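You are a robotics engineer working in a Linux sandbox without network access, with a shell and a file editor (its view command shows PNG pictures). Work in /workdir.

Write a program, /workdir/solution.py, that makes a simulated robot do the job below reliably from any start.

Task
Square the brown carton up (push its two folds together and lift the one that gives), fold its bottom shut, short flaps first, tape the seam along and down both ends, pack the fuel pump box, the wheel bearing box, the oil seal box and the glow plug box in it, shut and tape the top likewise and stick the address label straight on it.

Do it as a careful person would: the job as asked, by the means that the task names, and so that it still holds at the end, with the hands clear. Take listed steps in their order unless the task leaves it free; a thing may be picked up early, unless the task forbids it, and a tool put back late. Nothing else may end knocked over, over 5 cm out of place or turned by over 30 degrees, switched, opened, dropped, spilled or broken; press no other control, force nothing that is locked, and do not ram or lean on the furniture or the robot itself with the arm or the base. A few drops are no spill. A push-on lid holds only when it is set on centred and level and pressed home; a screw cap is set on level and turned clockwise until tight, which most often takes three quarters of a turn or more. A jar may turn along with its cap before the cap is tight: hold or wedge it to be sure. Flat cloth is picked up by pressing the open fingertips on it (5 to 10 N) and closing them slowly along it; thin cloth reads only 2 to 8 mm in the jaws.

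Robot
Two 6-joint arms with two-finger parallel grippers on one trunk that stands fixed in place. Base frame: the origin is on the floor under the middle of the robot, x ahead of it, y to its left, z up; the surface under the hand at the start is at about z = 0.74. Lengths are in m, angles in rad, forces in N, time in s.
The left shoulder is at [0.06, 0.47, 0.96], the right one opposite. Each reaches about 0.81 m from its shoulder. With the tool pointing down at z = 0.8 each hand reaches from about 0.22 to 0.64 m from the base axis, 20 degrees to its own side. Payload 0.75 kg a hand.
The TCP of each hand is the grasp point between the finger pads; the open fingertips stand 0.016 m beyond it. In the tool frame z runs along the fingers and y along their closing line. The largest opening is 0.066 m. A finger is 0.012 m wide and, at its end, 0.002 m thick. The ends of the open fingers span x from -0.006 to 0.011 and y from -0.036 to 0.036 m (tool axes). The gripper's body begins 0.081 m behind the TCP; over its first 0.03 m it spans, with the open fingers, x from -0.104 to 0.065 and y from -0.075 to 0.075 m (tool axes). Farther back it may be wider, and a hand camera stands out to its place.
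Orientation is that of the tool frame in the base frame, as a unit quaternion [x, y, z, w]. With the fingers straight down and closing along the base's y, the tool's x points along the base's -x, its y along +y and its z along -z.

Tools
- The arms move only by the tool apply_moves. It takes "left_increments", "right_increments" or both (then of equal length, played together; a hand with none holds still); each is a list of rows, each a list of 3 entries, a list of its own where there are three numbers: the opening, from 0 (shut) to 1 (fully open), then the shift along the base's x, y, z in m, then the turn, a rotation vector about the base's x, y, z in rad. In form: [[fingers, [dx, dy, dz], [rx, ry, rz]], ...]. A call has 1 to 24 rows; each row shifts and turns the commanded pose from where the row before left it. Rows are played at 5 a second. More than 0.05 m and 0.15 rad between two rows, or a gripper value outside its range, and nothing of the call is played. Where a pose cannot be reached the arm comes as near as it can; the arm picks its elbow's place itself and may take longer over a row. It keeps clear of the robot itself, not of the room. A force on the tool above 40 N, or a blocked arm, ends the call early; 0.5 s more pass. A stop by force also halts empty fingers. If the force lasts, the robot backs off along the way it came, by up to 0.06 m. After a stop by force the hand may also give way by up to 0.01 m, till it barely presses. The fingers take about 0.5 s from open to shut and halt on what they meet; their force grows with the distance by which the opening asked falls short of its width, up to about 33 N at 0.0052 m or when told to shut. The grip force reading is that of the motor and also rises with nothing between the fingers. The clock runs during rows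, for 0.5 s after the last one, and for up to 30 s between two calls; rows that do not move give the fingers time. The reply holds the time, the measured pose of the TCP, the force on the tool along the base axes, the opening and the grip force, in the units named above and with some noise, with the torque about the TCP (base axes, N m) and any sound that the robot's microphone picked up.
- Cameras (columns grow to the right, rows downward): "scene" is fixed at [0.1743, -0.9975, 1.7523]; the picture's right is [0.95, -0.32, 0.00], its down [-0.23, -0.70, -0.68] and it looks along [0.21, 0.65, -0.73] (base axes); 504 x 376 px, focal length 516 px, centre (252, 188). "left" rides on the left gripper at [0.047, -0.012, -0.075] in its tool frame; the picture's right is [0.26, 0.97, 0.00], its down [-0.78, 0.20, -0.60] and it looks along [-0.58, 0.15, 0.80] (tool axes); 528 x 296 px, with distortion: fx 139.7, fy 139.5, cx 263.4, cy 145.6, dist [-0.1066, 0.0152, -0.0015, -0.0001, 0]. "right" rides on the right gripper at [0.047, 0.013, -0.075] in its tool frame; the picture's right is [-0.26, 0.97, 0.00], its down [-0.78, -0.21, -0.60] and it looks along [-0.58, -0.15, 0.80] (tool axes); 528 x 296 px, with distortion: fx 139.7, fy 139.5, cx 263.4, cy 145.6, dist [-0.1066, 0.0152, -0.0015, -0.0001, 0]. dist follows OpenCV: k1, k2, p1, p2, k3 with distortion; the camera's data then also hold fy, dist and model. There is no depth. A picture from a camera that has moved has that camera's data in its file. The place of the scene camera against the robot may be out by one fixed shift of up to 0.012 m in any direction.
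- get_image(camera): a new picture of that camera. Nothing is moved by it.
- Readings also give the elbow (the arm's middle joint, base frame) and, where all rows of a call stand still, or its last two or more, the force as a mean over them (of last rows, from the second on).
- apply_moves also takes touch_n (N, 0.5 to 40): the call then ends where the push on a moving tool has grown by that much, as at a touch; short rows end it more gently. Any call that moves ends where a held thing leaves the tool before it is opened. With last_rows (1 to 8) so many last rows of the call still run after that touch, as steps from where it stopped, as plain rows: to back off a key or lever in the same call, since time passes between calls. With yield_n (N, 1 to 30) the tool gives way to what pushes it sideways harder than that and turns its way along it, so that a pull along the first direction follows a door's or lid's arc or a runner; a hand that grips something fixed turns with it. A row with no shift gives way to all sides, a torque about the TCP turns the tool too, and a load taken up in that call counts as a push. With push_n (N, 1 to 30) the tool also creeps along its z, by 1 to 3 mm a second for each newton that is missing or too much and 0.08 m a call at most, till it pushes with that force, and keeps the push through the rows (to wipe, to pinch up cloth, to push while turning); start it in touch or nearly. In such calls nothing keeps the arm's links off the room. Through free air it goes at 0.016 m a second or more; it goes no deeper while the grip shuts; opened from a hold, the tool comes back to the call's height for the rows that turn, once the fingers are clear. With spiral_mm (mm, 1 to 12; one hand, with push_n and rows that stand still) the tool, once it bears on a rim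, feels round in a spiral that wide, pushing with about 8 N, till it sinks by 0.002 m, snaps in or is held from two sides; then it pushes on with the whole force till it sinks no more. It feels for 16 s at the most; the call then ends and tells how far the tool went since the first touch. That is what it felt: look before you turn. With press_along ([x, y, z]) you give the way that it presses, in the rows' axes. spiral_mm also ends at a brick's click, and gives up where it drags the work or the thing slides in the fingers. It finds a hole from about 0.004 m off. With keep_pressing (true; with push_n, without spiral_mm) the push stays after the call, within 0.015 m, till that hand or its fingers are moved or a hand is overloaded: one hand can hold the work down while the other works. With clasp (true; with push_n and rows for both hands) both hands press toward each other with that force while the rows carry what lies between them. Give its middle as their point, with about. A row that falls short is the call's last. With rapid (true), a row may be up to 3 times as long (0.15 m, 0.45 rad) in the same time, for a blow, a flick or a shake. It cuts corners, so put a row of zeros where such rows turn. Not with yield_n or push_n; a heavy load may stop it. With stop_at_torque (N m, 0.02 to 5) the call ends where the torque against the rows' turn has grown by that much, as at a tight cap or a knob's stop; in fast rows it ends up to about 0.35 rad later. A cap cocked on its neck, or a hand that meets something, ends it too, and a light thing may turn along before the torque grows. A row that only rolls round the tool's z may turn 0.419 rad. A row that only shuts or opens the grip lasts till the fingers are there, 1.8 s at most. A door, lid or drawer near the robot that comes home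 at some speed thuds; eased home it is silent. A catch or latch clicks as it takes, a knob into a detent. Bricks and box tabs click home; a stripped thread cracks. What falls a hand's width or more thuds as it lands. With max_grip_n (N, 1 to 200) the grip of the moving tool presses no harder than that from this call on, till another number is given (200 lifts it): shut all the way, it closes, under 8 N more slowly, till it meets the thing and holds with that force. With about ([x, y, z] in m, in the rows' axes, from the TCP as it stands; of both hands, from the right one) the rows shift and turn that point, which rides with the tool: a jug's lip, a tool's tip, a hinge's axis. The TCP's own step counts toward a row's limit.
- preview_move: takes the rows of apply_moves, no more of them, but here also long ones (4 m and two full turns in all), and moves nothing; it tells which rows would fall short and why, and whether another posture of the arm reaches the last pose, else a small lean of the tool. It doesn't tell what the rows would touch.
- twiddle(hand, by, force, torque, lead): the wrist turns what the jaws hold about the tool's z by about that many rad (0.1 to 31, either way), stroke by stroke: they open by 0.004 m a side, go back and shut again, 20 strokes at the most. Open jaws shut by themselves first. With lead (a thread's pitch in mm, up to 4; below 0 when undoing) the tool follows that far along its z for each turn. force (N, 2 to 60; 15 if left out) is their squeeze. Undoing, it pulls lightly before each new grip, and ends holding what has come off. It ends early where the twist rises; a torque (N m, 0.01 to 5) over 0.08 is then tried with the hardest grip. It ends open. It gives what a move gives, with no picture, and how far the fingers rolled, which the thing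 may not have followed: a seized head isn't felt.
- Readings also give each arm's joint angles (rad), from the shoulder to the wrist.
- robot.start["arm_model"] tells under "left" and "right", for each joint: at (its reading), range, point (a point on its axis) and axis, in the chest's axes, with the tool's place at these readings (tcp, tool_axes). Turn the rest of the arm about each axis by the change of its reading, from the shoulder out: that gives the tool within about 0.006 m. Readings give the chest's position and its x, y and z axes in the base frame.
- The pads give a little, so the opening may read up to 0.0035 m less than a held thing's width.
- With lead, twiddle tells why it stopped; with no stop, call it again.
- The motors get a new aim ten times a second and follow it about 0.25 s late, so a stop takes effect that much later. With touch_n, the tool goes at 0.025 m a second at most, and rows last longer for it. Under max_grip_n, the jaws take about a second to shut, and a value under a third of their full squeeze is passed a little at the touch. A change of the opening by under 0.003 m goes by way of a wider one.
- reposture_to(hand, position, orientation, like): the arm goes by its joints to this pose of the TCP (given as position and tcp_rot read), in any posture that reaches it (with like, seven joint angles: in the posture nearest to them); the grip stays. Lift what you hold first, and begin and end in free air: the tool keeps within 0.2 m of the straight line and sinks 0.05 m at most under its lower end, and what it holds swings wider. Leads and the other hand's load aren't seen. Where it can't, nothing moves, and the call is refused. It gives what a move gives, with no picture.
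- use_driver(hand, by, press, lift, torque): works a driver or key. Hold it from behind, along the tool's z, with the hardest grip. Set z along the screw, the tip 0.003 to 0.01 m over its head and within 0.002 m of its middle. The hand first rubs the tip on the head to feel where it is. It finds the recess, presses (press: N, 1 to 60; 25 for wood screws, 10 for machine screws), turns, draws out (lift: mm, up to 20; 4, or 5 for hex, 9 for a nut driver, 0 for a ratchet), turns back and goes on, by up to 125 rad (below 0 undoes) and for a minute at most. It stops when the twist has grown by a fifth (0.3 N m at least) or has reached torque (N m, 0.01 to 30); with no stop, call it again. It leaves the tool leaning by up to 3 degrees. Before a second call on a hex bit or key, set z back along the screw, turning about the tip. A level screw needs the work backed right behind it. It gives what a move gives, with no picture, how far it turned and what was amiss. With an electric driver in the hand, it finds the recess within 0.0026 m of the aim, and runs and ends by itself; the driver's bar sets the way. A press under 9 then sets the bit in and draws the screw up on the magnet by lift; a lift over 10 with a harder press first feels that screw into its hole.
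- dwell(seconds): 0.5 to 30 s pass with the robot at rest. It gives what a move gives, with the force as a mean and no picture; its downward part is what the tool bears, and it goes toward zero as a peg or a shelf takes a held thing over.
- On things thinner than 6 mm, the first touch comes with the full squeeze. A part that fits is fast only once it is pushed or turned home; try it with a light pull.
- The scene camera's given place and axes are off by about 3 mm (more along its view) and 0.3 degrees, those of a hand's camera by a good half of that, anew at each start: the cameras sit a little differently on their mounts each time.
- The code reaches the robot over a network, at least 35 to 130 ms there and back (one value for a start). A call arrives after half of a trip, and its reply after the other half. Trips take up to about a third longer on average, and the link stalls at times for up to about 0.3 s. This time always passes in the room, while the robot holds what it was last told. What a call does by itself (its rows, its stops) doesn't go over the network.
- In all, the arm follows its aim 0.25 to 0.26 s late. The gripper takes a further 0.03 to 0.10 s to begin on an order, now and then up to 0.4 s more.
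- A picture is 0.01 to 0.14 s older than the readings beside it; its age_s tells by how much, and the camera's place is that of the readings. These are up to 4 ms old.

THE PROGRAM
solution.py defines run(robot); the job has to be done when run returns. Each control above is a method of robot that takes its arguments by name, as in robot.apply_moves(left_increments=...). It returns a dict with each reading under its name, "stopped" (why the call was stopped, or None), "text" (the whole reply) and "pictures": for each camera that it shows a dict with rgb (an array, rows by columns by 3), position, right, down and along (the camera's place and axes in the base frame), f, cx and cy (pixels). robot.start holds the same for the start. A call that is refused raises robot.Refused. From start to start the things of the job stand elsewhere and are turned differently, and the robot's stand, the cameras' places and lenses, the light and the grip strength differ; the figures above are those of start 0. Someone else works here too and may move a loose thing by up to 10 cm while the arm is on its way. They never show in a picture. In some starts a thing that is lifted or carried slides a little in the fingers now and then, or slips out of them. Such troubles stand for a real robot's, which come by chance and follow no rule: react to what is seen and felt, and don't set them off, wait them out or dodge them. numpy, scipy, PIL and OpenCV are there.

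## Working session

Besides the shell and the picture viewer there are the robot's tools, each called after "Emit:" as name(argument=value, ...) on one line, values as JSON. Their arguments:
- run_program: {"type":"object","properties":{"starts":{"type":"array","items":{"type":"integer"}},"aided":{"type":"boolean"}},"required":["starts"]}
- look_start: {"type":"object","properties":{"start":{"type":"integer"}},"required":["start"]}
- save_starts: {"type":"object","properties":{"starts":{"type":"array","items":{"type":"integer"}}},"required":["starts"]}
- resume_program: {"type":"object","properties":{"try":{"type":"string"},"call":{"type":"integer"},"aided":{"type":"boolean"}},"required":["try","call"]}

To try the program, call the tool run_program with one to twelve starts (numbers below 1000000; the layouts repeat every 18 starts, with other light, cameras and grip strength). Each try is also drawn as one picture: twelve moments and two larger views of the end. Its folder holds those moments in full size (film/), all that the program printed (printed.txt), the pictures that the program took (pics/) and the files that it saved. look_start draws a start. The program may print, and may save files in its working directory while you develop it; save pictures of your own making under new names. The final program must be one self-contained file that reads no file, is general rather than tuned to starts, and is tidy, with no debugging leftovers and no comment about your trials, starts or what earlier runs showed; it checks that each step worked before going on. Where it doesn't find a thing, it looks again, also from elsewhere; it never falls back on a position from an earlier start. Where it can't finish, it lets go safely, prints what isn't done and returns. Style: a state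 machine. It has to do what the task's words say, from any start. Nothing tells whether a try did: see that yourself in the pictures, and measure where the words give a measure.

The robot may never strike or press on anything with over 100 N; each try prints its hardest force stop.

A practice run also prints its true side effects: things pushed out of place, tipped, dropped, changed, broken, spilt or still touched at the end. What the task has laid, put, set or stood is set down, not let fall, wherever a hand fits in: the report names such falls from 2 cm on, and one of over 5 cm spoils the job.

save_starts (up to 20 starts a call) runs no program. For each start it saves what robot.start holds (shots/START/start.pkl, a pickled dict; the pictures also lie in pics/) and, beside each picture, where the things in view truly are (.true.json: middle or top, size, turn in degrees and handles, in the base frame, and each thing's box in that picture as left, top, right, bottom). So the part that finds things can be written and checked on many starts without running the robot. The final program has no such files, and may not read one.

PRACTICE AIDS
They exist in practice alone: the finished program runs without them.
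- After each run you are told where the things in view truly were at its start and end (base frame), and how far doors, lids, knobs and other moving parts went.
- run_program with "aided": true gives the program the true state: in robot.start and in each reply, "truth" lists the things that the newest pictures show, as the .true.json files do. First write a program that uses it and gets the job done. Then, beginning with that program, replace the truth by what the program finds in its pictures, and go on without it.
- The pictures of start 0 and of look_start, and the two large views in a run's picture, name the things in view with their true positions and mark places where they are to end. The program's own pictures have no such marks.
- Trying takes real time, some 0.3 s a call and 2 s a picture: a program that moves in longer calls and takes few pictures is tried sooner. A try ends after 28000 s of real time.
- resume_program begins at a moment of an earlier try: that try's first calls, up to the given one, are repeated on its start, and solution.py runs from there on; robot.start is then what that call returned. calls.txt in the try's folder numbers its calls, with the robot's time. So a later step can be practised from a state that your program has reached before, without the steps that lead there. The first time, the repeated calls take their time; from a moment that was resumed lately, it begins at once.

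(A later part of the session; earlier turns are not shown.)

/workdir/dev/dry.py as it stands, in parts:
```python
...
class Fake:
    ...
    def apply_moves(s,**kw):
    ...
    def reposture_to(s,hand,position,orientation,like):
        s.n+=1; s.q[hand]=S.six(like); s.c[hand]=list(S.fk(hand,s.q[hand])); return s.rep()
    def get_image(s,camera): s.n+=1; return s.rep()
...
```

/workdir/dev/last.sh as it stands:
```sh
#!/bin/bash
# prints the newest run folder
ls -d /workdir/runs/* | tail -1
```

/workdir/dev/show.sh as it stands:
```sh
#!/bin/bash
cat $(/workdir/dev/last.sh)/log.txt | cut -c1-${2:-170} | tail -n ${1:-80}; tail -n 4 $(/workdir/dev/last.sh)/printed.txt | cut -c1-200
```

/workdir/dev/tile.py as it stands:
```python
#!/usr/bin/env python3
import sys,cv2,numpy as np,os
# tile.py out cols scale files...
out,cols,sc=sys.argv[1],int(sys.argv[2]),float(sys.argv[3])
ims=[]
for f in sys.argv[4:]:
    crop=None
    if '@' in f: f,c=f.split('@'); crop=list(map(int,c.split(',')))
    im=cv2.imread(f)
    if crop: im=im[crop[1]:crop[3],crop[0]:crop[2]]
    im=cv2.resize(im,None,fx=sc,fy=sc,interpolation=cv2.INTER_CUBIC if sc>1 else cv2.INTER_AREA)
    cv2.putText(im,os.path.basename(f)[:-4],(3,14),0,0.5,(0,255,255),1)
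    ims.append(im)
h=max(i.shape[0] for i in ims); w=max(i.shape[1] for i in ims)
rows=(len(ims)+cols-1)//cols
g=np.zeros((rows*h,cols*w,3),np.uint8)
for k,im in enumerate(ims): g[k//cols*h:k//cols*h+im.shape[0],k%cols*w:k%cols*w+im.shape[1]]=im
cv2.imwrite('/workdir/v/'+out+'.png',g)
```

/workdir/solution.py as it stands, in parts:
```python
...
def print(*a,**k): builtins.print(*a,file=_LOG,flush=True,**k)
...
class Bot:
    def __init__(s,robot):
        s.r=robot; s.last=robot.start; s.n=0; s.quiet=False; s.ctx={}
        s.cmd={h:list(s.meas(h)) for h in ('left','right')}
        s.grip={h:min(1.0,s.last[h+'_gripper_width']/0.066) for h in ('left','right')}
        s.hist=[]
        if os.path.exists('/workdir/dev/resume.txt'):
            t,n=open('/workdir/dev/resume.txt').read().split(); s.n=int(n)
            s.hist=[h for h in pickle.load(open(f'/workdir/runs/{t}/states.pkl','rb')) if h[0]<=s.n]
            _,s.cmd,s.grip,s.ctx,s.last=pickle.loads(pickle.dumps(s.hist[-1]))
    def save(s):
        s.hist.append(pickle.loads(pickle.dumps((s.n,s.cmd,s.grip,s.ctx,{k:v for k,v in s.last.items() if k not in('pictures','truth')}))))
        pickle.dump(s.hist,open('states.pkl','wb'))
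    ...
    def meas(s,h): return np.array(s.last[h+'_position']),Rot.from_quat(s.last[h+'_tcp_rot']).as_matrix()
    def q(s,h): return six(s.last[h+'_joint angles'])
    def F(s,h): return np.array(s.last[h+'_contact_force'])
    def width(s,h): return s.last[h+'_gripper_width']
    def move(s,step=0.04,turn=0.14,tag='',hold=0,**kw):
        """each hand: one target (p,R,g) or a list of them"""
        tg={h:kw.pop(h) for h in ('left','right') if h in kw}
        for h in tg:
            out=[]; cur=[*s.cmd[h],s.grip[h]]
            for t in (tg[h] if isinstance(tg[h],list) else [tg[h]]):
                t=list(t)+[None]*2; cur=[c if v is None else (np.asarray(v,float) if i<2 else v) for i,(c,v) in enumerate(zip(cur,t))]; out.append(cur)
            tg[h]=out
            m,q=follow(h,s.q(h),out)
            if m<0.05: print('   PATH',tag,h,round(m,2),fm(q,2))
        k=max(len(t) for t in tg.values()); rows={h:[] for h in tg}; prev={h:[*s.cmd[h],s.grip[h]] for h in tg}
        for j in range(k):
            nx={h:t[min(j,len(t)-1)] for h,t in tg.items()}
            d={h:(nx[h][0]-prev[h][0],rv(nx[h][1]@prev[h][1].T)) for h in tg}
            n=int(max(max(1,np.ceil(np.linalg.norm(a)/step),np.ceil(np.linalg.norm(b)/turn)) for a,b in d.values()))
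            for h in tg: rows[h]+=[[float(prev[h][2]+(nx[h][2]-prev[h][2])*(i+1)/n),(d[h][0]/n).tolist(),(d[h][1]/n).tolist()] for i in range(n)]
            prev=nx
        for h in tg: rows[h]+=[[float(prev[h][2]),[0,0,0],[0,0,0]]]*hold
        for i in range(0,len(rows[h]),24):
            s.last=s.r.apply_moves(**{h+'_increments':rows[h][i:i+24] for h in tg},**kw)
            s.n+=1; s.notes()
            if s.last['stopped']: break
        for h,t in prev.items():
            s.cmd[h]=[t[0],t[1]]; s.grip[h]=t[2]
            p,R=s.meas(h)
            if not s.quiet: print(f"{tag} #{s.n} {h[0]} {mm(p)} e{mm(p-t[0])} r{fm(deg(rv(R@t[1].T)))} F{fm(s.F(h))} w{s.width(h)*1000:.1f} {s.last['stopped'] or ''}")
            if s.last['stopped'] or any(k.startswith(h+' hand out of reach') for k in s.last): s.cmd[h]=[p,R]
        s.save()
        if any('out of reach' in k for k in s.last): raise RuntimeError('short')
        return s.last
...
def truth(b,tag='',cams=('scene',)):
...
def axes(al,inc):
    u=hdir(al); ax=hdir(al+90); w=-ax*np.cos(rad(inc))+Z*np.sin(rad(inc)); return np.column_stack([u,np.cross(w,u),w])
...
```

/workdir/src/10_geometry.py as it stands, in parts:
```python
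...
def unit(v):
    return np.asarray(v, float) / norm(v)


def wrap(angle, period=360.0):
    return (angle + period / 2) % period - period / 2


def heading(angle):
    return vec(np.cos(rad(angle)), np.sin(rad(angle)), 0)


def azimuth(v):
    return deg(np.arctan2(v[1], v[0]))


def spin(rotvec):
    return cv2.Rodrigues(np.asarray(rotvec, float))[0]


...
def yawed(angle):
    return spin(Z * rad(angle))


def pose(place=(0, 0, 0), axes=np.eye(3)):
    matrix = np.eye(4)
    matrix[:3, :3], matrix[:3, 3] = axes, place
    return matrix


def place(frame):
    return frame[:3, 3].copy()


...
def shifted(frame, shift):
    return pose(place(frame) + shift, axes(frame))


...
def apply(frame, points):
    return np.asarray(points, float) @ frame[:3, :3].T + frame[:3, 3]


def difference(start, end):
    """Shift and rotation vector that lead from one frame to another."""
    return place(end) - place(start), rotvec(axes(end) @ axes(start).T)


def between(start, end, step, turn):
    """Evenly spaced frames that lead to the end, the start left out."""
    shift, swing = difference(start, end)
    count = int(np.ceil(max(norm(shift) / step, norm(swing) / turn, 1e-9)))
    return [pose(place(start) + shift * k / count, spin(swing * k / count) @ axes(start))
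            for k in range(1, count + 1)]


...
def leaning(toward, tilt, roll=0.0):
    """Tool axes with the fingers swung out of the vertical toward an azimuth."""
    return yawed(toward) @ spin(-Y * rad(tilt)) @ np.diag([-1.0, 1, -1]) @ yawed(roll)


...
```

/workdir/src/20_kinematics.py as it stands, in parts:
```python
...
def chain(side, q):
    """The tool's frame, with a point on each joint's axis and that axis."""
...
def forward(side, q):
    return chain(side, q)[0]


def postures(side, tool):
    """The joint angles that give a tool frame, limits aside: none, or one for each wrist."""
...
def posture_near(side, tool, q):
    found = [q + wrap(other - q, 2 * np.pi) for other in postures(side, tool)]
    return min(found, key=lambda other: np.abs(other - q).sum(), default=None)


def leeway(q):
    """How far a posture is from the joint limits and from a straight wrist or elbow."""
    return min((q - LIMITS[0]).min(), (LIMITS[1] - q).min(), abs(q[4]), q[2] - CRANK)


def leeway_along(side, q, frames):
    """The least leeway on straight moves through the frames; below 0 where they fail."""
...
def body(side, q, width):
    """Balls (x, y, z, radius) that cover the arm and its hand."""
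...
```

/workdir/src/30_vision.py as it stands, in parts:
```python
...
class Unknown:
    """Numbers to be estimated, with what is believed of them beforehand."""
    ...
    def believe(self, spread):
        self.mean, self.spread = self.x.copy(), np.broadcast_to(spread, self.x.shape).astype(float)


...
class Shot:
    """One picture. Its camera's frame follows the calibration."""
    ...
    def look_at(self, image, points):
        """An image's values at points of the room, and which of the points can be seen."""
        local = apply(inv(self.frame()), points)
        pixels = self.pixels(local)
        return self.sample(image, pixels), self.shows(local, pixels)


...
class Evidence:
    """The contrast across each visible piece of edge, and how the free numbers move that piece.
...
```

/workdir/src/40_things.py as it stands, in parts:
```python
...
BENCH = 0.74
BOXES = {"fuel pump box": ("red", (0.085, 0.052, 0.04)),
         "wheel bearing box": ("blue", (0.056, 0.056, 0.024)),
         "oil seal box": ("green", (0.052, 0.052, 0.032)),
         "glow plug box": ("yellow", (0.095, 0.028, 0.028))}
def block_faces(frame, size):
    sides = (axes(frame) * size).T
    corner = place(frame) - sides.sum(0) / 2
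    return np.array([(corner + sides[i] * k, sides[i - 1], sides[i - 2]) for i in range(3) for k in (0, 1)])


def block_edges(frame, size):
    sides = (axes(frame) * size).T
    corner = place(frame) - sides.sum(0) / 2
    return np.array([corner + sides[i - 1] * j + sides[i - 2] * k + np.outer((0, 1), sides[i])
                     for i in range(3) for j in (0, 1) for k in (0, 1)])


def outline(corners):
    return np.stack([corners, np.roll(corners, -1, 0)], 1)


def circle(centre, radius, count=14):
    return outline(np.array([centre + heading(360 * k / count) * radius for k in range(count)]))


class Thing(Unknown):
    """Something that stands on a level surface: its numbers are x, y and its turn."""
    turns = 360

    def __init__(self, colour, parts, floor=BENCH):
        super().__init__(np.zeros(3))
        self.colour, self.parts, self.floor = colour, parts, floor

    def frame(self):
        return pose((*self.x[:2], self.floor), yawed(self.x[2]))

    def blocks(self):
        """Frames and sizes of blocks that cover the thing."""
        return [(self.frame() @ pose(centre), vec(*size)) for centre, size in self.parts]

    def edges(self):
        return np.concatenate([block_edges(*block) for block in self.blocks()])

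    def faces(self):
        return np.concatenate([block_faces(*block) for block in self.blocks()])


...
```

```bash
cd /workdir/src
cat > 50_motion.py <<'E'
# ---------------------------------------------------------------- moving

STIFFNESS = vec(115, 240, 240, 75, 150, 30)          # N m / rad
FRICTION = rad(vec(0.27, 0.62, 0.45, 0.22, 0.25, 0.25))
UNBORNE = (4.9, 4.0, 3.0)                            # weight that sags elbow, wrist and tool
STAND = (pose((-0.1, 0, 0.6)), vec(0.56, 1.4, 0.47))


class Trouble(Exception):
    """A step did not work."""


class Arm:
    """One arm, in true coordinates: its readings corrected by the calibration."""

    def __init__(self, rig, side):
        self.rig, self.side = rig, side
        self.offsets = Unknown(np.zeros(6), rad(vec(1.5, 1.5, 1.5, 2.5, 2.5, 2.5)))
        self.trend, self.trim = np.zeros(6), np.zeros(6)
        self.grip = 1.0
        self.cargo = np.zeros((0, 4))                # balls that cover what is held, tool axes
        self.loads = {}                              # name: (force on the hand, point in tool axes)

    def read(self, reply):
        self.read_q = np.delete(reply[self.side + "_joint angles"], 2)
        self.width = reply[self.side + "_gripper_width"]
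        self.force = np.array(reply[self.side + "_contact_force"])

    def rest(self):
        """Takes the place where the arm is as its aim."""
        self.aim_q, self.command = self.q, forward(self.side, self.read_q)

    @property
    def q(self):
        return self.read_q + self.offsets.x

    @property
    def frame(self):
        return forward(self.side, self.q)

    @property
    def aim(self):
        return forward(self.side, self.aim_q)

    def balls(self, q):
        held = np.column_stack([apply(forward(self.side, q), self.cargo[:, :3]), self.cargo[:, 3]])
        return np.vstack([body(self.side, q, self.width), held])

    def order(self, q):
        """The command under which the soft joints come to rest at these angles."""
        self.trend = np.clip(self.trend + (q - self.aim_q) / rad(0.25), -1, 1)
        self.aim_q = q
        tool, points, lines = chain(self.side, q)
        forces = [(-Z * weight, point, joints)
                  for weight, point, joints in zip(UNBORNE, (points[2], points[3], place(tool)), (2, 3, 6))]
        forces += [(force, apply(tool, point), 6) for force, point in self.loads.values()]
        torque = sum((lines * np.cross(point - points, force)).sum(1) * (np.arange(6) < joints)
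                     for force, point, joints in forces)
        return forward(self.side, q - self.offsets.x - torque / STIFFNESS + FRICTION * self.trend + self.trim)

    def move(self, *frames, speed=0.1):
        self.rig.move({self: frames}, speed)

    def shift(self, shift, speed=0.1):
        self.move(shifted(self.aim, shift), speed=speed)

    def fingers(self, opening):
        self.grip = opening
        self.rig.play({self: [self.aim_q] * 2})

    def settle(self, tolerance=0.0012):
        """In free air: trims the command till the arm is where it is meant to be."""
        for _ in range(4):
            shift, swing = difference(self.frame, self.aim)
            if norm(shift) < tolerance and norm(swing) < 0.015:
                return
            error = self.aim_q - self.q
            self.trend = np.where(error * self.trend < -rad(0.12), -self.trend * 0.6, self.trend)
            self.trim += np.clip(0.85 * error, -0.02, 0.02)
            self.rig.play({self: [self.aim_q]})

    def feel(self, direction, limit, force=4.0, step=0.003):
        """Steps on till something pushes back; tells whether it did."""
        self.shift(direction * step)
        free = min(-self.force @ direction, 3.0)
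        for _ in range(int(limit / step)):
            if -self.force @ direction > free + force:
                return True
            self.shift(direction * step)
        return False

    def press(self, force, point=Z * FINGERTIP):
        """From now on the hand pushes with this force where it is aimed."""
        before = self.loads.get("press", (np.zeros(3),))[0]
        frames = []
        for push in np.linspace(before, -np.asarray(force, float), 4)[1:]:
            self.loads["press"] = (push, point)
            frames.append(self.order(self.aim_q))
        self.rig.send({self: frames})

    def posture_for(self, frames):
        """The best posture in which to begin straight moves through the frames, and its merit."""
        def merit(q):
            flip = q[4] * self.aim_q[4] < 0
            room = leeway_along(self.side, q, frames[1:])
            return room if room < 0.03 else 1 + min(room, 0.3) - 0.01 * np.abs(q - self.aim_q).sum() - 0.05 * flip

        return max(((q, merit(q)) for q in postures(self.side, frames[0])), key=lambda c: c[1], default=(None, -1))

    def choose(self, plans):
        """Of several lists of frames, the one that suits the arm best."""
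        return max(plans, key=lambda frames: self.posture_for(frames)[1])

    def travel(self, *frames):
        """Goes round all obstacles to the first frame, ready to pass through the others."""
        goal, merit = self.posture_for(frames)
        if merit < 0.03:
            raise Trouble(f"the {self.side} arm does not reach {place(frames[0]).round(2)}")
        self.trim[:] = 0
        for q in self.route(self.aim_q, goal):
            if q[4] * self.aim_q[4] > 0 and min(abs(q[4]), abs(self.aim_q[4])) > 0.12:
                shift = norm(place(forward(self.side, q)) - place(self.aim))
                count = int(max(shift / 0.035, np.abs(q - self.aim_q).max() / 0.11)) + 2
                self.rig.play({self: np.linspace(self.aim_q, q, count)[1:]})
            else:
                for part in np.linspace(self.aim_q, q, int(np.abs(q - self.aim_q).max() / 1.2) + 2)[1:]:
                    self.reposture(part)

    def reposture(self, q):
        self.command = self.order(q)
        try:
            self.rig.read(self.rig.robot.reposture_to(
                hand=self.side, position=place(self.command).tolist(),
                orientation=Rotation.from_matrix(axes(self.command)).as_quat().tolist(),
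                like=np.insert(q - self.offsets.x, 2, 0).tolist()))
        except self.rig.robot.Refused as refusal:
            self.rest()
            raise Trouble(f"the {self.side} arm cannot change its posture: {refusal}") from refusal

    def surroundings(self):
        """A function that gives, for a posture, the gap round each ball of the arm."""
        blocks = [STAND] + self.rig.obstacles()
        views, halves = np.array([inv(b[0]) for b in blocks]), np.array([b[1] / 2 for b in blocks])
        other = self.rig.left if self is self.rig.right else self.rig.right
        theirs = other.balls(other.q)

        def gaps(q):
            balls = self.balls(q)
            over = np.abs(np.einsum("bij,nj->nbi", views[:, :3, :3], balls[:, :3]) + views[:, :3, 3]) - halves
            things = (norm(np.maximum(over, 0), axis=2) + np.minimum(over.max(2), 0)).min(1)
            arm = (norm(balls[:, None, :3] - theirs[:, :3], axis=2) - theirs[:, 3]).min(1) - 0.01
            return np.minimum(np.minimum(things, arm), balls[:, 2] - BENCH) - balls[:, 3], balls[:, :3]

        return gaps

    def route(self, start, goal):
        """Postures between which straight moves of the joints keep clear of everything."""
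        gaps = self.surroundings()
        ends = [gaps(start), gaps(goal)]

        def clear(q):
            gap, places = gaps(q)
            needed = np.min([np.minimum(g.min() + 0.2 * norm(places - p, axis=1), g + 0.02) for g, p in ends], 0)
            return (gap > np.minimum(needed, 0.035) - 0.004).all()

        def joined(a, b):
            line = np.linspace(a, b, int((np.abs(b - a) * vec(50, 50, 40, 15, 20, 12)).max()) + 3)
            return all(clear(q) for q in line[np.argsort(np.arange(len(line)) % 6, kind="stable")])

        def length(*path):
            return norm(np.diff(path, axis=0) * vec(3, 3, 2, 1, 1, 0.6), axis=1).sum()

        if joined(start, goal):
            return [goal]
        random, pools = np.random.default_rng(0), ([start], [goal])
        for spread in (0.15, 0.25, 0.35, 0.5, 0.7, 0.9):
            for pool, a, b in zip(pools, (start, goal), (goal, start)):
                for _ in range(40):
                    q = a + (b - a) * random.random() ** 2 * 0.7
                    q += (random.normal(size=6) * vec(0.7, 0.7, 0.7, 1, 1, 1) - vec(0, 0.6, 0.3, 0, 0, 0)) * spread
                    if leeway(q) > 0.13 and q[4] * a[4] > 0 and joined(a, q):
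                        pool.append(q)
            pairs = sorted(((a, b) for a in pools[0] for b in pools[1]), key=lambda p: length(start, *p, goal))
            for a, b in pairs[:150]:
                if joined(a, b):
                    return [q for q in (a, b) if q is not start and q is not goal] + [goal]
        raise Trouble(f"no free way for the {self.side} arm")


class Rig:
    """The robot: two arms and three cameras."""

    def __init__(self, robot, obstacles):
        self.robot, self.obstacles = robot, obstacles
        self.left, self.right = self.arms = Arm(self, "left"), Arm(self, "right")
        self.mounts = {"scene": Unknown(np.zeros(6), vec(0.007, 0.007, 0.008, 0.005, 0.005, 0.005)),
                       "left": Unknown(np.zeros(6), vec(0.0012, 0.0012, 0.002, 0.003, 0.003, 0.003)),
                       "right": Unknown(np.zeros(6), vec(0.0012, 0.0012, 0.002, 0.003, 0.003, 0.003))}
        self.sounds = []
        self.read(robot.start)
        for arm in self.arms:
            arm.rest()

    def read(self, reply):
        for arm in self.arms:
            arm.read(reply)
        self.sounds += re.findall(r"\w+", " ".join(re.findall(r"heard: (.*)", reply["text"])))

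    def shot(self, camera, picture=None):
        picture = picture or self.robot.get_image(camera=camera)["pictures"][camera]
        balls = np.vstack([body(arm.side, arm.q, arm.width) for arm in self.arms])
        return Shot(picture, self.mounts[camera], balls, getattr(self, camera, None))

    def move(self, paths, speed=0.1):
        """Straight moves through frames; the hands pass their frames in step."""
        joints = {arm: [arm.aim_q] for arm in paths}
        for frames in zip(*paths.values()):
            lasts = [forward(arm.side, joints[arm][-1]) for arm in paths]
            count = max(len(between(a, b, speed / 5, min(speed, 0.12))) for a, b in zip(lasts, frames))
            for arm, last, frame in zip(paths, lasts, frames):
                shift, swing = difference(last, frame)
                for share in np.arange(1, count + 1) / count:
                    step = pose(place(last) + shift * share, spin(swing * share) @ axes(last))
                    q = posture_near(arm.side, step, joints[arm][-1])
                    if q is None or (q < LIMITS[0]).any() or (q > LIMITS[1]).any():
                        raise Trouble(f"the {arm.side} arm does not reach {place(step).round(2)}")
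                    joints[arm].append(q)
        self.play({arm: line[1:] for arm, line in joints.items()})

    def play(self, joints):
        self.send({arm: [arm.order(q) for q in line] for arm, line in joints.items()})

    def send(self, commands):
        rows = {arm.side + "_increments": [] for arm in commands}
        for frames in zip(*commands.values()):
            steps = [difference(arm.command, frame) for arm, frame in zip(commands, frames)]
            count = int(max(max(norm(shift) / 0.049, norm(swing) / 0.148) for shift, swing in steps)) + 1
            for arm, frame, (shift, swing), line in zip(commands, frames, steps, rows.values()):
                line += [[float(arm.grip), (shift / count).tolist(), (swing / count).tolist()]] * count
                arm.command = frame
        for first in range(0, len(line), 24):
            reply = self.robot.apply_moves(**{name: line[first:first + 24] for name, line in rows.items()})
            self.read(reply)
            if reply["stopped"] or "out of reach" in reply["text"]:
                for arm in commands:
                    arm.rest()
                raise Trouble(f"a move was cut short: {reply['stopped'] or 'out of reach'}")


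E
cd /workdir/dev; cat > harness.py <<'E'
# ======== DEV HARNESS ========
import pickle, os, builtins, time, traceback, json, sys
_LOG=open('log.txt','w')
def log(*a): builtins.print(*a,file=_LOG,flush=True)
def fm(v,d=0): return '('+','.join(f'{x:.{d}f}' for x in v)+')'
def mm(v): return fm(np.asarray(v)*1000)
class Spy:
    def __init__(s,robot,n=0):
        s.r=robot; s.n=n; s.start=robot.start; s.Refused=robot.Refused; s.last=robot.start; s.truth={}; s.rig=None; s.calls=[]; s.verbose=False
        s.note(robot.start)
    def note(s,r):
        s.fresh={t['name']:t for t in r.get('truth',[]) or []}; s.truth.update(s.fresh)
    def __getattr__(s,name):
        f=getattr(s.r,name)
        def call(**k):
            try: r=f(**k)
            except s.Refused as e: log('   REFUSED',name,str(e)[:200]); raise
            s.n+=1
            if name=='get_image':
                s.note(r); c=k['camera']
                pickle.dump((c,r['pictures'][c],r.get('truth'),{a:v for a,v in s.last.items() if a not in('pictures','truth')}),open(f'p{s.n:04d}.pkl','wb'))
            else:
                s.last=r
                for l in r['text'].split('\n'):
                    if not re.match(r"(time_s|left_|right_|chest |(left|right) joints allow|heard: rip)",l): log(f'      NOTE #{s.n}',l[:220])
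                if s.rig:
                    for a in s.rig.arms:
                        if name=='reposture_to' and k['hand']==a.side or a.side+'_increments' in k:
                            s.calls.append((s.n,name,a.side,a.command,a.trend.copy(),a.trim.copy(),a.aim_q-a.offsets.x,dict(a.loads),np.delete(r[a.side+'_joint angles'],2),r[a.side+'_contact_force'],r[a.side+'_torque'],r['time_s']))
            return r
        return call
def show(tag,*arms):
    for a in arms:
        sh,sw=difference(a.aim,a.frame); log(f'{tag} #{SPY.n} {a.side[0]} {mm(place(a.frame))} e{mm(sh)} r{fm(deg(sw))} F{fm(a.force)} w{a.width*1000:.1f} lee{leeway(a.q):.2f}')
E
cat > x1.py <<'E'
def run(robot):
    global SPY
    SPY=Spy(robot)
    pickle.dump(robot.start,open('start.pkl','wb'))
    rig=Rig(SPY,lambda:[(pose((0.5,0,0.77)),vec(0.7,1.6,0.1)),(pose((0.72,-0.2,0.87)),vec(0.3,0.8,0.28))]); SPY.rig=rig
    L,R=rig.arms
    try:
        R.travel(pose((0.40,-0.50,1.0),leaning(0,0))); show('gun',R); rig.shot('right')
        for p,t in [((0.36,0.14,0.98),(0,0,0)),((0.36,0.08,0.93),(-60,40,0)),((0.33,0.10,0.97),(-70,55,90)),((0.33,0.16,0.92),(-20,45,0)),((0.38,0.10,0.92),(-90,0,0)),((0.36,0.0,1.0),(-90,30,180))]:
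            t0=SPY.last['time_s']; L.travel(pose(p,leaning(*t))); show(f'L {SPY.last["time_s"]-t0:.1f}',L); rig.shot('left')
        L.settle(); show('settled',L)
        L.travel(pose((0.30,0.42,1.0),leaning(0,0))); rig.shot('scene')
        for p,t in [((0.40,-0.22,1.02),(0,0,0)),((0.38,-0.05,0.93),(30,10,0)),((0.36,-0.12,0.94),(60,45,0)),((0.38,-0.16,0.96),(90,0,0)),((0.40,-0.25,0.98),(150,15,0)),((0.36,-0.3,0.96),(-60,10,0))]:
            t0=SPY.last['time_s']; R.travel(pose(p,leaning(*t))); show(f'R {SPY.last["time_s"]-t0:.1f}',R); rig.shot('right')
        R.settle(); show('settled',R); rig.shot('scene')
    finally: pickle.dump(SPY.calls,open('calls.pkl','wb'))
E
cat > mk2.sh <<'E'
#!/bin/bash
# mk2.sh exp.py
cd /workdir; cat src/[0-9]*.py dev/harness.py dev/$1 > solution.py; python3 -m py_compile solution.py
E
chmod +x mk2.sh; ./mk2.sh x1.py
```

```text
(no output)
```

Emit:
run_program(starts=[0], aided=true)

```text
start 0: the program ran to its end; ended at 64 s after 41 calls; force stops 0; side effects: none; picture: runs/053_start0/film.png
truly, at the start (base frame, m): fuel pump box middle [0.496, 0.192, 0.76], turned 41.0 degrees; brown carton inside top [0.406, -0.223, 0.818], turned -90.0 degrees; wheel bearing box middle [0.351, 0.012, 0.752], turned -42.0 degrees; oil seal box middle [0.542, -0.032, 0.756], turned -81.0 degrees; glow plug box middle [0.384, 0.192, 0.754], turned -143.0 degrees; address label middle [0.61, 0.083, 0.815], turned -90.0 degrees; brown carton left bottom flap middle [0.366, -0.188, 0.748], turned to 0.0 degrees (shut 90.0, open 0.0); brown carton front bottom flap middle [0.362, -0.223, 0.742], turned to 0.0 degrees (shut 90.0, open 0.0); brown carton left wall middle [0.451, -0.188, 0.748], turned to 2.0 degrees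 (shut 90.0, open 0.0); brown carton back bottom flap middle [0.362, -0.373, 0.751], turned to 0.0 degrees (shut 90.0, open 0.0); brown carton back wall middle [0.451, -0.373, 0.751], turned to 178.0 degrees (shut 90.0, open 0.0); brown carton left top flap middle [0.536, -0.188, 0.748], turned to 0.0 degrees (shut 90.0, open 0.0); brown carton front top flap middle [0.54, -0.223, 0.742], turned to 0.0 degrees (shut 90.0, open 0.0); brown carton right bottom flap middle [0.366, -0.408, 0.744], turned to -0.0 degrees (shut 90.0, open 0.0); brown carton right wall middle [0.451, -0.408, 0.744], turned to 2.0 degrees (shut 90.0, open 0.0); brown carton back top flap middle [0.54, -0.373, 0.751], turned to 0.0 degrees (shut 90.0, open 0.0)
truly, at the end (base frame, m): fuel pump box middle [0.496, 0.192, 0.76], turned 41.0 degrees; brown carton inside top [0.406, -0.223, 0.818], turned -90.0 degrees; wheel bearing box middle [0.351, 0.012, 0.752], turned -42.0 degrees; oil seal box middle [0.542, -0.032, 0.756], turned -81.0 degrees; glow plug box middle [0.384, 0.192, 0.754], turned -143.0 degrees; address label middle [0.61, 0.083, 0.815], turned -90.0 degrees; brown carton back bottom flap middle [0.362, -0.373, 0.751], turned to 0.0 degrees (shut 90.0, open 0.0); brown carton front bottom flap middle [0.362, -0.223, 0.742], turned to 0.0 degrees (shut 90.0, open 0.0); brown carton left bottom flap middle [0.366, -0.188, 0.748], turned to 0.0 degrees (shut 90.0, open 0.0); brown carton back wall middle [0.451, -0.373, 0.751], turned to 178.0 degrees (shut 90.0, open 0.0); brown carton right bottom flap middle [0.366, -0.408, 0.744], turned to -0.0 degrees (shut 90.0, open 0.0); brown carton left wall middle [0.451, -0.188, 0.748], turned to 2.0 degrees (shut 90.0, open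 0.0); brown carton right wall middle [0.451, -0.408, 0.744], turned to 2.0 degrees (shut 90.0, open 0.0); brown carton back top flap middle [0.54, -0.373, 0.751], turned to 0.0 degrees (shut 90.0, open 0.0); brown carton front top flap middle [0.54, -0.223, 0.742], turned to 0.0 degrees (shut 90.0, open 0.0); brown carton left top flap middle [0.536, -0.188, 0.748], turned to 0.0 degrees (shut 90.0, open 0.0)
truly, parts that move: brown carton left bottom flap turns from 90 (shut) to 0 (open) degrees: 0 at the start, 0 to 0 on the way, 0 at the end; brown carton front bottom flap turns from 90 (shut) to 0 (open) degrees: 0 at the start, 0 to 0 on the way, 0 at the end; brown carton left wall turns from 90 (shut) to 0 (open) degrees: 2 at the start, 2 to 2 on the way, 2 at the end; brown carton back bottom flap turns from 90 (shut) to 0 (open) degrees: 0 at the start, 0 to 0 on the way, 0 at the end; brown carton back wall turns from 90 (shut) to 0 (open) degrees: 178 at the start, 178 to 178 on the way, 178 at the end; brown carton left top flap turns from 90 (shut) to 0 (open) degrees: 0 at the start, 0 to 0 on the way, 0 at the end; brown carton front top flap turns from 90 (shut) to 0 (open) degrees: 0 at the start, 0 to 0 on the way, 0 at the end; brown carton right bottom flap turns from 90 (shut) to 0 (open) degrees: -0 at the start, -0 to -0 on the way, -0 at the end
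```

```bash
/workdir/dev/show.sh
```

```text
gun #1 r (401,-501,1008) e(1,-1,8) r(1,-1,-0) F(3,0,1) w66.0 lee0.83
L 1.6 #3 l (361,141,987) e(1,1,7) r(-1,-0,0) F(2,-3,-0) w66.0 lee0.78
L 3.2 #5 l (360,81,937) e(0,1,7) r(-1,1,-1) F(1,-3,-0) w66.0 lee0.36
L 4.0 #8 l (330,99,970) e(-0,-1,0) r(-0,0,0) F(1,-2,-1) w66.0 lee0.35
L 8.0 #11 l (330,161,918) e(0,1,-2) r(-0,0,0) F(-0,-0,1) w66.0 lee0.54
L 3.9 #14 l (380,99,920) e(-0,-1,-0) r(0,0,-0) F(-2,4,-1) w66.0 lee0.71
L 7.0 #17 l (361,-1,998) e(1,-1,-2) r(-0,0,-0) F(2,-1,-1) w66.0 lee0.72
settled #22 l (358,-0,999) e(-2,-0,-1) r(0,0,-1) F(0,-1,-1) w66.0 lee0.72
R 2.6 #25 r (399,-219,1025) e(-1,1,5) r(0,-1,0) F(-3,-3,-1) w66.0 lee0.70
R 1.9 #27 r (379,-49,936) e(-1,1,6) r(1,-0,0) F(-2,-3,-0) w66.0 lee0.71
R 3.4 #29 r (360,-120,946) e(-0,0,6) r(1,-0,1) F(2,2,-1) w66.0 lee0.28
R 2.8 #31 r (380,-161,965) e(-0,-1,5) r(1,1,0) F(-3,-2,-1) w66.0 lee0.83
R 3.3 #33 r (400,-250,986) e(-0,0,6) r(-0,1,0) F(3,2,1) w66.0 lee0.63
R 8.8 #36 r (361,-300,968) e(1,-0,8) r(-0,-1,0) F(2,1,0) w66.0 lee0.95
settled #40 r (360,-300,959) e(-0,0,-1) r(-0,0,0) F(-0,-2,-1) w66.0 lee0.95
```

```bash
cd /workdir/src
python3 - <<'E'
s=open('40_things.py').read()
s=s[:s.index('class Thing(Unknown)')]+'''def patch(width, depth, centre=(0, 0), count=4):
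    """Points all over a rectangle."""
    share = (np.arange(count) + 0.5) / count - 0.5
    return np.array([(a * width, b * depth) for a in share for b in share]) + centre


def border(width, depth, centre=(0, 0), count=5):
    """Points along the sides of a rectangle."""
    share = np.linspace(-0.5, 0.5, count)
    return np.array([(a * width, b * depth) for a in share for b in share if 0.5 in (abs(a), abs(b))]) + centre


class Thing(Unknown):
    """Something that stands on a level surface: its numbers are x, y and its turn.

    parts: middle and size of the blocks that cover it.
    probes: colour, height, points and weight of the spots by which it is recognised."""
    symmetry, parts, probes = 360, (), ()

    def __init__(self, name):
        super().__init__(np.zeros(3))
        self.name, self.floor, self.found = name, BENCH, False

    def frame(self):
        return pose((*self.x[:2], self.floor), yawed(self.x[2]))

    def blocks(self):
        return [(self.frame() @ pose(centre), vec(*size)) for centre, size in self.parts]

    def edges(self):
        return np.concatenate([block_edges(*block) for block in self.blocks()])

    def faces(self):
        return np.concatenate([block_faces(*block) for block in self.blocks()])


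class Box(Thing):
    def __init__(self, name):
        super().__init__(name)
        colour, size = BOXES[name]
        self.size, self.parts = vec(*size), [((0, 0, size[2] / 2), size)]
        self.symmetry = 90 if size[0] == size[1] else 180
        self.probes = [(colour, size[2] * 0.7, patch(*size[:2]), 1.3),
                       (colour, size[2] * 0.7, border(size[0] + 0.024, size[1] + 0.024), -1.0)]


class FlatCarton(Thing):
    """x runs from the fold of the upper short wall to the other fold, y toward the top flaps."""
    parts = [((0, 0, 0.0045), (0.374, 0.251, 0.009))]
    probes = [("tan", 0.008, np.vstack([patch(0.33, 0.2), border(0.355, 0.23, count=8)]), 1.0),
              ("tan", 0.008, border(0.405, 0.28, count=8), -1.0)]

    def edges(self):
        slots = [[(x, k * 0.052, 0.009), (x, k * 0.123, 0.009)] for x in (-0.0385, -0.0325) for k in (1, -1)]
        return np.concatenate([super().edges(), apply(self.frame(), slots)])


class Feeder(Thing):
    """The label on its feeder. The origin lies under the label's middle; its free edge is at +x."""
    LABEL = vec(0.076, 0.114)
    HEIGHT = 0.075
    parts = [((-0.045, 0, 0.037), (0.12, 0.118, 0.074)), ((0, 0, HEIGHT), (*LABEL, 0.001))]
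    probes = [("white", HEIGHT, patch(*LABEL), 0.7), ("white", HEIGHT, border(0.1, 0.14), -0.7),
              ("dark", 0.07, patch(0.05, 0.1, (-0.072, 0)), 0.5), ("dark", 0.02, patch(0.03, 0.1, (0.07, 0)), -0.3)]

    def edges(self):
        label = np.array([(i, j, 0) for i, j in ((1, 1), (1, -1), (-1, -1), (-1, 1))]) * (*self.LABEL, 0) / 2
        return np.concatenate([block_edges(*self.blocks()[0]), apply(self.frame(), outline(label + Z * self.HEIGHT))])


class Leaflet(Thing):
    """A sheet that leans back toward +y."""
    parts = [((0, -0.06, 0.07), (0.42, 0.075, 0.14)), ((0, 0.035, 0.1325), (0.42, 0.125, 0.265))]
    SHEET = np.array([(-0.21, -0.0965, 0), (0.21, -0.0965, 0), (0.21, 0.0375, 0.265), (-0.21, 0.0375, 0.265)])
    probes = [("white", 0.015, patch(0.41, 0, (0, -0.089), 6), 0.5),
              ("white", 0.13, patch(0.41, 0, (0, -0.03), 6), 0.5),
              ("brown", 0.0, patch(0.41, 0.02, (0, -0.115), 6), 0.5),
              ("white", 0.03, np.array([(-0.24, -0.08), (0.24, -0.08)]), -0.4)]

    def edges(self):
        return apply(self.frame(), outline(self.SHEET))

    def faces(self):
        a, b, _, d = apply(self.frame(), self.SHEET)
        return np.array([(a, b - a, d - a)])


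class Gun(Thing):
    """The tape gun on its side: x runs to its nose, and the roller stands out toward -y."""
    symmetry = 360
    HANDLE, ROLL, ROLLER = vec(-0.0868, -0.017, 0.029), vec(0.043, 0.008, 0.029), vec(0.142, -0.051, 0.029)
    parts = [(HANDLE, (0.1335, 0.022, 0.038)), (ROLL, (0.11, 0.11, 0.05)), ((0.125, -0.035, 0.029), (0.058, 0.056, 0.056))]
    probes = [("red", 0.04, patch(0.12, 0.014, HANDLE[:2]), 0.5), ("red", 0.054, patch(0.04, 0.04, ROLL[:2]), 0.4),
              ("orange", 0.053, circle(ROLL, 0.047)[:, 0, :2], 0.4), ("red", 0.04, border(0.15, 0.06, HANDLE[:2]), -0.4)]

    def edges(self):
        rings = [circle(self.ROLL + Z * 0.024, 0.055), circle(self.ROLL + Z * 0.025, 0.037)]
        return np.concatenate([block_edges(*self.blocks()[0]), apply(self.frame(), np.concatenate(rings))])

    def faces(self):
        core = block_faces(self.frame() @ pose(self.ROLL), vec(0.085, 0.085, 0.046))
        return np.concatenate([block_faces(*self.blocks()[0]), core])


def top_view(shots, colour, grid):
    """How much of a colour the pictures show at each point of a grid."""
    values, seen = np.array([shot.look_at(shot.colour(colour), grid) for shot in shots], np.float32).swapaxes(0, 1)
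    return ((values * seen).sum(0) + 0.05) / (seen.sum(0) + 0.2)


def sightings(thing, shots, centre, radius, cell=0.004):
    """For each turn of a thing, the place where its colours suit best, the best first."""
    steps = np.arange(-radius - 0.25, radius + 0.25, cell)
    x, y = np.meshgrid(centre[0] + steps[(centre[0] + steps > 0.05) & (centre[0] + steps < 1.0)], centre[1] + steps)
    views = [top_view(shots, colour, np.dstack([x, y, np.full_like(x, thing.floor + height)]))
             for colour, height, _, _ in thing.probes]
    allowed = (np.hypot(x - centre[0], y - centre[1]) < radius) & (x > 0.2) & (x < 0.92)
    found = []
    for turn in np.arange(0, thing.symmetry, 6.0):
        match = 0
        for view, (_, _, points, weight) in zip(views, thing.probes):
            cells = np.rint(points @ yawed(turn)[:2, :2].T / cell).astype(int)
            half = np.abs(cells).max()
            kernel = np.zeros((2 * half + 1,) * 2, np.float32)
            np.add.at(kernel, (cells[:, 1] + half, cells[:, 0] + half), weight / len(cells))
            match = match + cv2.filter2D(view, -1, kernel, borderType=cv2.BORDER_REPLICATE)
        best = np.argmax(np.where(allowed, match, -9))
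        found.append((float(match.flat[best]), vec(x.flat[best], y.flat[best], turn)))
    return sorted(found, key=lambda sighting: -sighting[0])


def locate(thing, shots, others=(), centre=(0.5, -0.15), radius=0.62):
    """Finds a thing by its colours and lays it on its edges. Tells how sure that is, from 0 to 1."""
    trials = []
    for match, x in sightings(thing, shots, centre, radius):
        if len(trials) < 3 and all(abs(wrap(x[2] - turn, thing.symmetry)) > 20 for _, turn, _ in trials):
            thing.x = x.copy()
            thing.believe(vec(0.008, 0.008, 8 if isinstance(thing, Box) else 4))
            support = fit([thing], shots, [thing], (10,), others).support()
            trials.append((min(match, 1) * (support.sum() / (len(support) + 5)), x[2], thing.x.copy()))
    quality, _, thing.x = max(trials, key=lambda trial: trial[0])
    return quality


'''
open('40_things.py','w').write(s)
E
cd /workdir; cat > dev/offl.py <<'E'
import glob,json,pickle,sys,time,os
exec(''.join(open(f).read() for f in sorted(glob.glob('/workdir/src/[1-5]*.py'))))
def fm(v,d=0): return '('+','.join(f'{x:.{d}f}' for x in v)+')'
def mm(v): return fm(np.asarray(v)*1000)
class Fake:
    def __init__(s,st): s.start=st
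def mkrig(rd): return Rig(Fake(rd),lambda:[])
def mkshot(rig,cam,pic,rd): rig.read(rd); return rig.shot(cam,pic)
def truth_of(k):
    th={}
    for g in glob.glob(f'/workdir/shots/{k%18}/pics/*.true.json'):
        t=json.load(open(g)); t=t.get('things',t)
        for x in t: th[x['name']]=x
    return th
def true_x(thing,th):
    if isinstance(thing,FlatCarton):
        if 'brown carton back wall' in th and 'brown carton left wall' in th:
            a,b=[np.array(th[f'brown carton {n} wall']['centre']) for n in('left','back')]; u=unit((b-a)*FLAT)
            return vec(*(a+u*0.11)[:2],azimuth(u))
        t=th.get('brown carton')
        return t and vec(*(np.array(t['centre'])+heading(t['yaw'])*0.075)[:2],t['yaw'])
    t=th.get(thing.name)
    return t and vec(*t['centre'][:2],t['yaw'])
def err(thing,th):
    t=true_x(thing,th)
    return '?' if t is None else '(%.0f,%.0f,%.0f)'%(*(thing.x-t)[:2]*1000,wrap((thing.x-t)[2],thing.symmetry))
def draw(shot,things,name,sc=2,others=()):
    ev=Evidence(things,[shot],[],5,others); im=cv2.resize(shot.rgb[...,::-1],None,fx=sc,fy=sc,interpolation=cv2.INTER_CUBIC)
    for u,s in zip(ev.pixels,ev.support() if len(ev.edge) else []): cv2.circle(im,tuple(np.round((u+0.5)*sc-0.5).astype(int)),1,(0,255,0) if s>0.5 else (255,0,255),-1)
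    cv2.imwrite(name,im)
def load(run): return [(int(os.path.basename(f)[1:5]),*pickle.load(open(f,'rb'))) for f in sorted(glob.glob(f'/workdir/runs/{run}/p0*.pkl'))]
def everything(): return [FlatCarton('carton'),*map(Box,BOXES),Feeder('address label'),Gun('red tape gun'),Leaflet('leaflet')]
E
cat > /tmp/t3.py <<'E'
exec(open('/workdir/dev/offl.py').read())
for k in range(18):
    st=pickle.load(open(f'/workdir/shots/{k}/start.pkl','rb')); rig=mkrig(st); th=truth_of(k)
    sh=rig.shot('scene',st['pictures']['scene']); out=f'{k:2d} '; t0=time.time(); T=everything()
    for t in T:
        q=locate(t,[sh]); out+=f'{t.name[:4]} {q:.2f}{err(t,th)} '
    print(out,f'{time.time()-t0:.0f}s'); draw(sh,T,f'/tmp/d{k:02d}.png',1)
E
python3 /tmp/t3.py;  python3 dev/tile.py a 4 0.9 /tmp/d0[0-9].png /tmp/d1[246].png
```

```text
 0 cart 0.42(3,1,0) fuel 0.44(60,-750,-79) whee 0.43(1,-0,-3) oil  0.48(6,-0,-12) glow 0.59(0,-0,-0) addr 0.48(3,0,-180) red  0.51? leaf 0.43?  5s
 1 cart 0.47(5,-16,1) fuel 0.52(3,-9,1) whee 0.24(3,-18,14) oil  0.49(4,-11,-4) glow 0.63(2,-9,0) addr 0.45(4,-10,-0) red  0.18(-3,-13,146) leaf 0.56?  5s
 2 cart 0.35(13,16,-0) fuel 0.41(77,-656,-86) whee 0.33(12,20,-1) oil  0.51(15,17,-3) glow 0.26(14,14,-6) addr 0.45(15,23,-180) red  0.53? leaf 0.48?  5s
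 3 cart 0.49(10,9,-0) fuel 0.40(72,-639,54) whee 0.21(11,9,1) oil  0.36(12,13,-2) glow 0.19(-10,21,10) addr 0.33(13,10,-174) red  0.59? leaf 0.31?  5s
 4 cart 0.47(8,19,0) fuel 0.42(75,-666,32) whee 0.36(7,20,-1) oil  0.38(8,11,-3) glow 0.50(10,20,-5) addr 0.46(10,22,178) red  0.53? leaf 0.49?  5s
 5 cart 0.44(-3,12,-0) fuel 0.19(81,-737,32) whee 0.52(-1,11,-2) oil  0.21(10,-16,-14) glow 0.35(-4,15,2) addr 0.34(1,9,-178) red  0.18? leaf 0.53?  5s
 6 cart 0.47(-4,13,-0) fuel 0.38(99,-714,-82) whee 0.38(-1,16,-12) oil  0.49(-5,12,2) glow 0.23(-4,17,-3) addr 0.43(-3,17,-179) red  0.19? leaf 0.49?  5s
 7 cart 0.38(4,13,0) fuel 0.37(88,-665,61) whee 0.58(2,13,-2) oil  0.46(3,14,3) glow 0.64(2,15,-0) addr 0.44(6,19,-179) red  0.32? leaf 0.52?  5s
 8 cart 0.39(-1,8,-0) fuel 0.39(173,-727,40) whee 0.55(-0,7,1) oil  0.19(394,157,19) glow 0.45(1,8,-1) addr 0.21(4,8,-175) red  0.39? leaf 0.61?  5s
 9 cart 0.52(3,-13,-0) fuel 0.43(69,-793,-40) whee 0.54(-1,-8,1) oil  0.30(81,-748,7) glow 0.48(-3,-21,0) addr 0.17(366,-314,134) red  0.51? leaf 0.42(-1,-46,14)  5s
10 cart 0.45(4,2,0) fuel 0.40(95,-686,-66) whee 0.48(2,5,1) oil  0.22(410,175,-5) glow 0.59(1,5,0) addr 0.22(-9,-5,-139) red  0.37? leaf 0.49?  5s
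11 cart 0.36(-3,7,-0) fuel 0.35(186,-671,3) whee 0.51(-3,8,-0) oil  0.19(336,184,32) glow 0.38(-1,9,-2) addr 0.20(1,0,-171) red  0.22? leaf 0.54?  5s
12 cart 0.41(5,-4,-0) fuel 0.35(100,-736,-1) whee 0.43(5,-1,2) oil  0.23(128,-756,28) glow 0.53(4,-1,0) addr 0.22(5,4,-4) red  0.34? leaf 0.30(127,-87,-6)  5s
13 cart 0.52(-5,-4,0) fuel 0.34(57,-705,-63) whee 0.24(-8,-6,-3) oil  0.33(-8,-6,-4) glow 0.47(-8,-0,-2) addr 0.32(-6,-3,180) red  0.34? leaf 0.53?  5s
14 cart 0.40(17,-4,1) fuel 0.37(120,-743,-34) whee 0.54(11,2,2) oil  0.59(13,2,1) glow 0.64(11,2,1) addr 0.38(15,2,3) red  0.51? leaf 0.52?  5s
15 cart 0.51(4,-6,0) fuel 0.41(176,-786,-31) whee 0.49(2,-2,-2) oil  0.50(2,-2,0) glow 0.64(2,-3,0) addr 0.22(238,-208,-97) red  0.55? leaf 0.35?  5s
16 cart 0.40(0,-9,0) fuel 0.57(-1,-5,1) whee 0.49(-3,-5,-3) oil  0.51(-2,-6,3) glow 0.68(-3,-4,0) addr 0.12(-295,-43,98) red  0.30? leaf 0.62?  5s
17 cart 0.46(-0,8,0) fuel 0.39(88,-693,13) whee 0.54(-3,8,0) oil  0.35(2,5,14) glow 0.57(-4,12,-1) addr 0.44(0,10,-179) red  0.33? leaf 0.49?  5s
```

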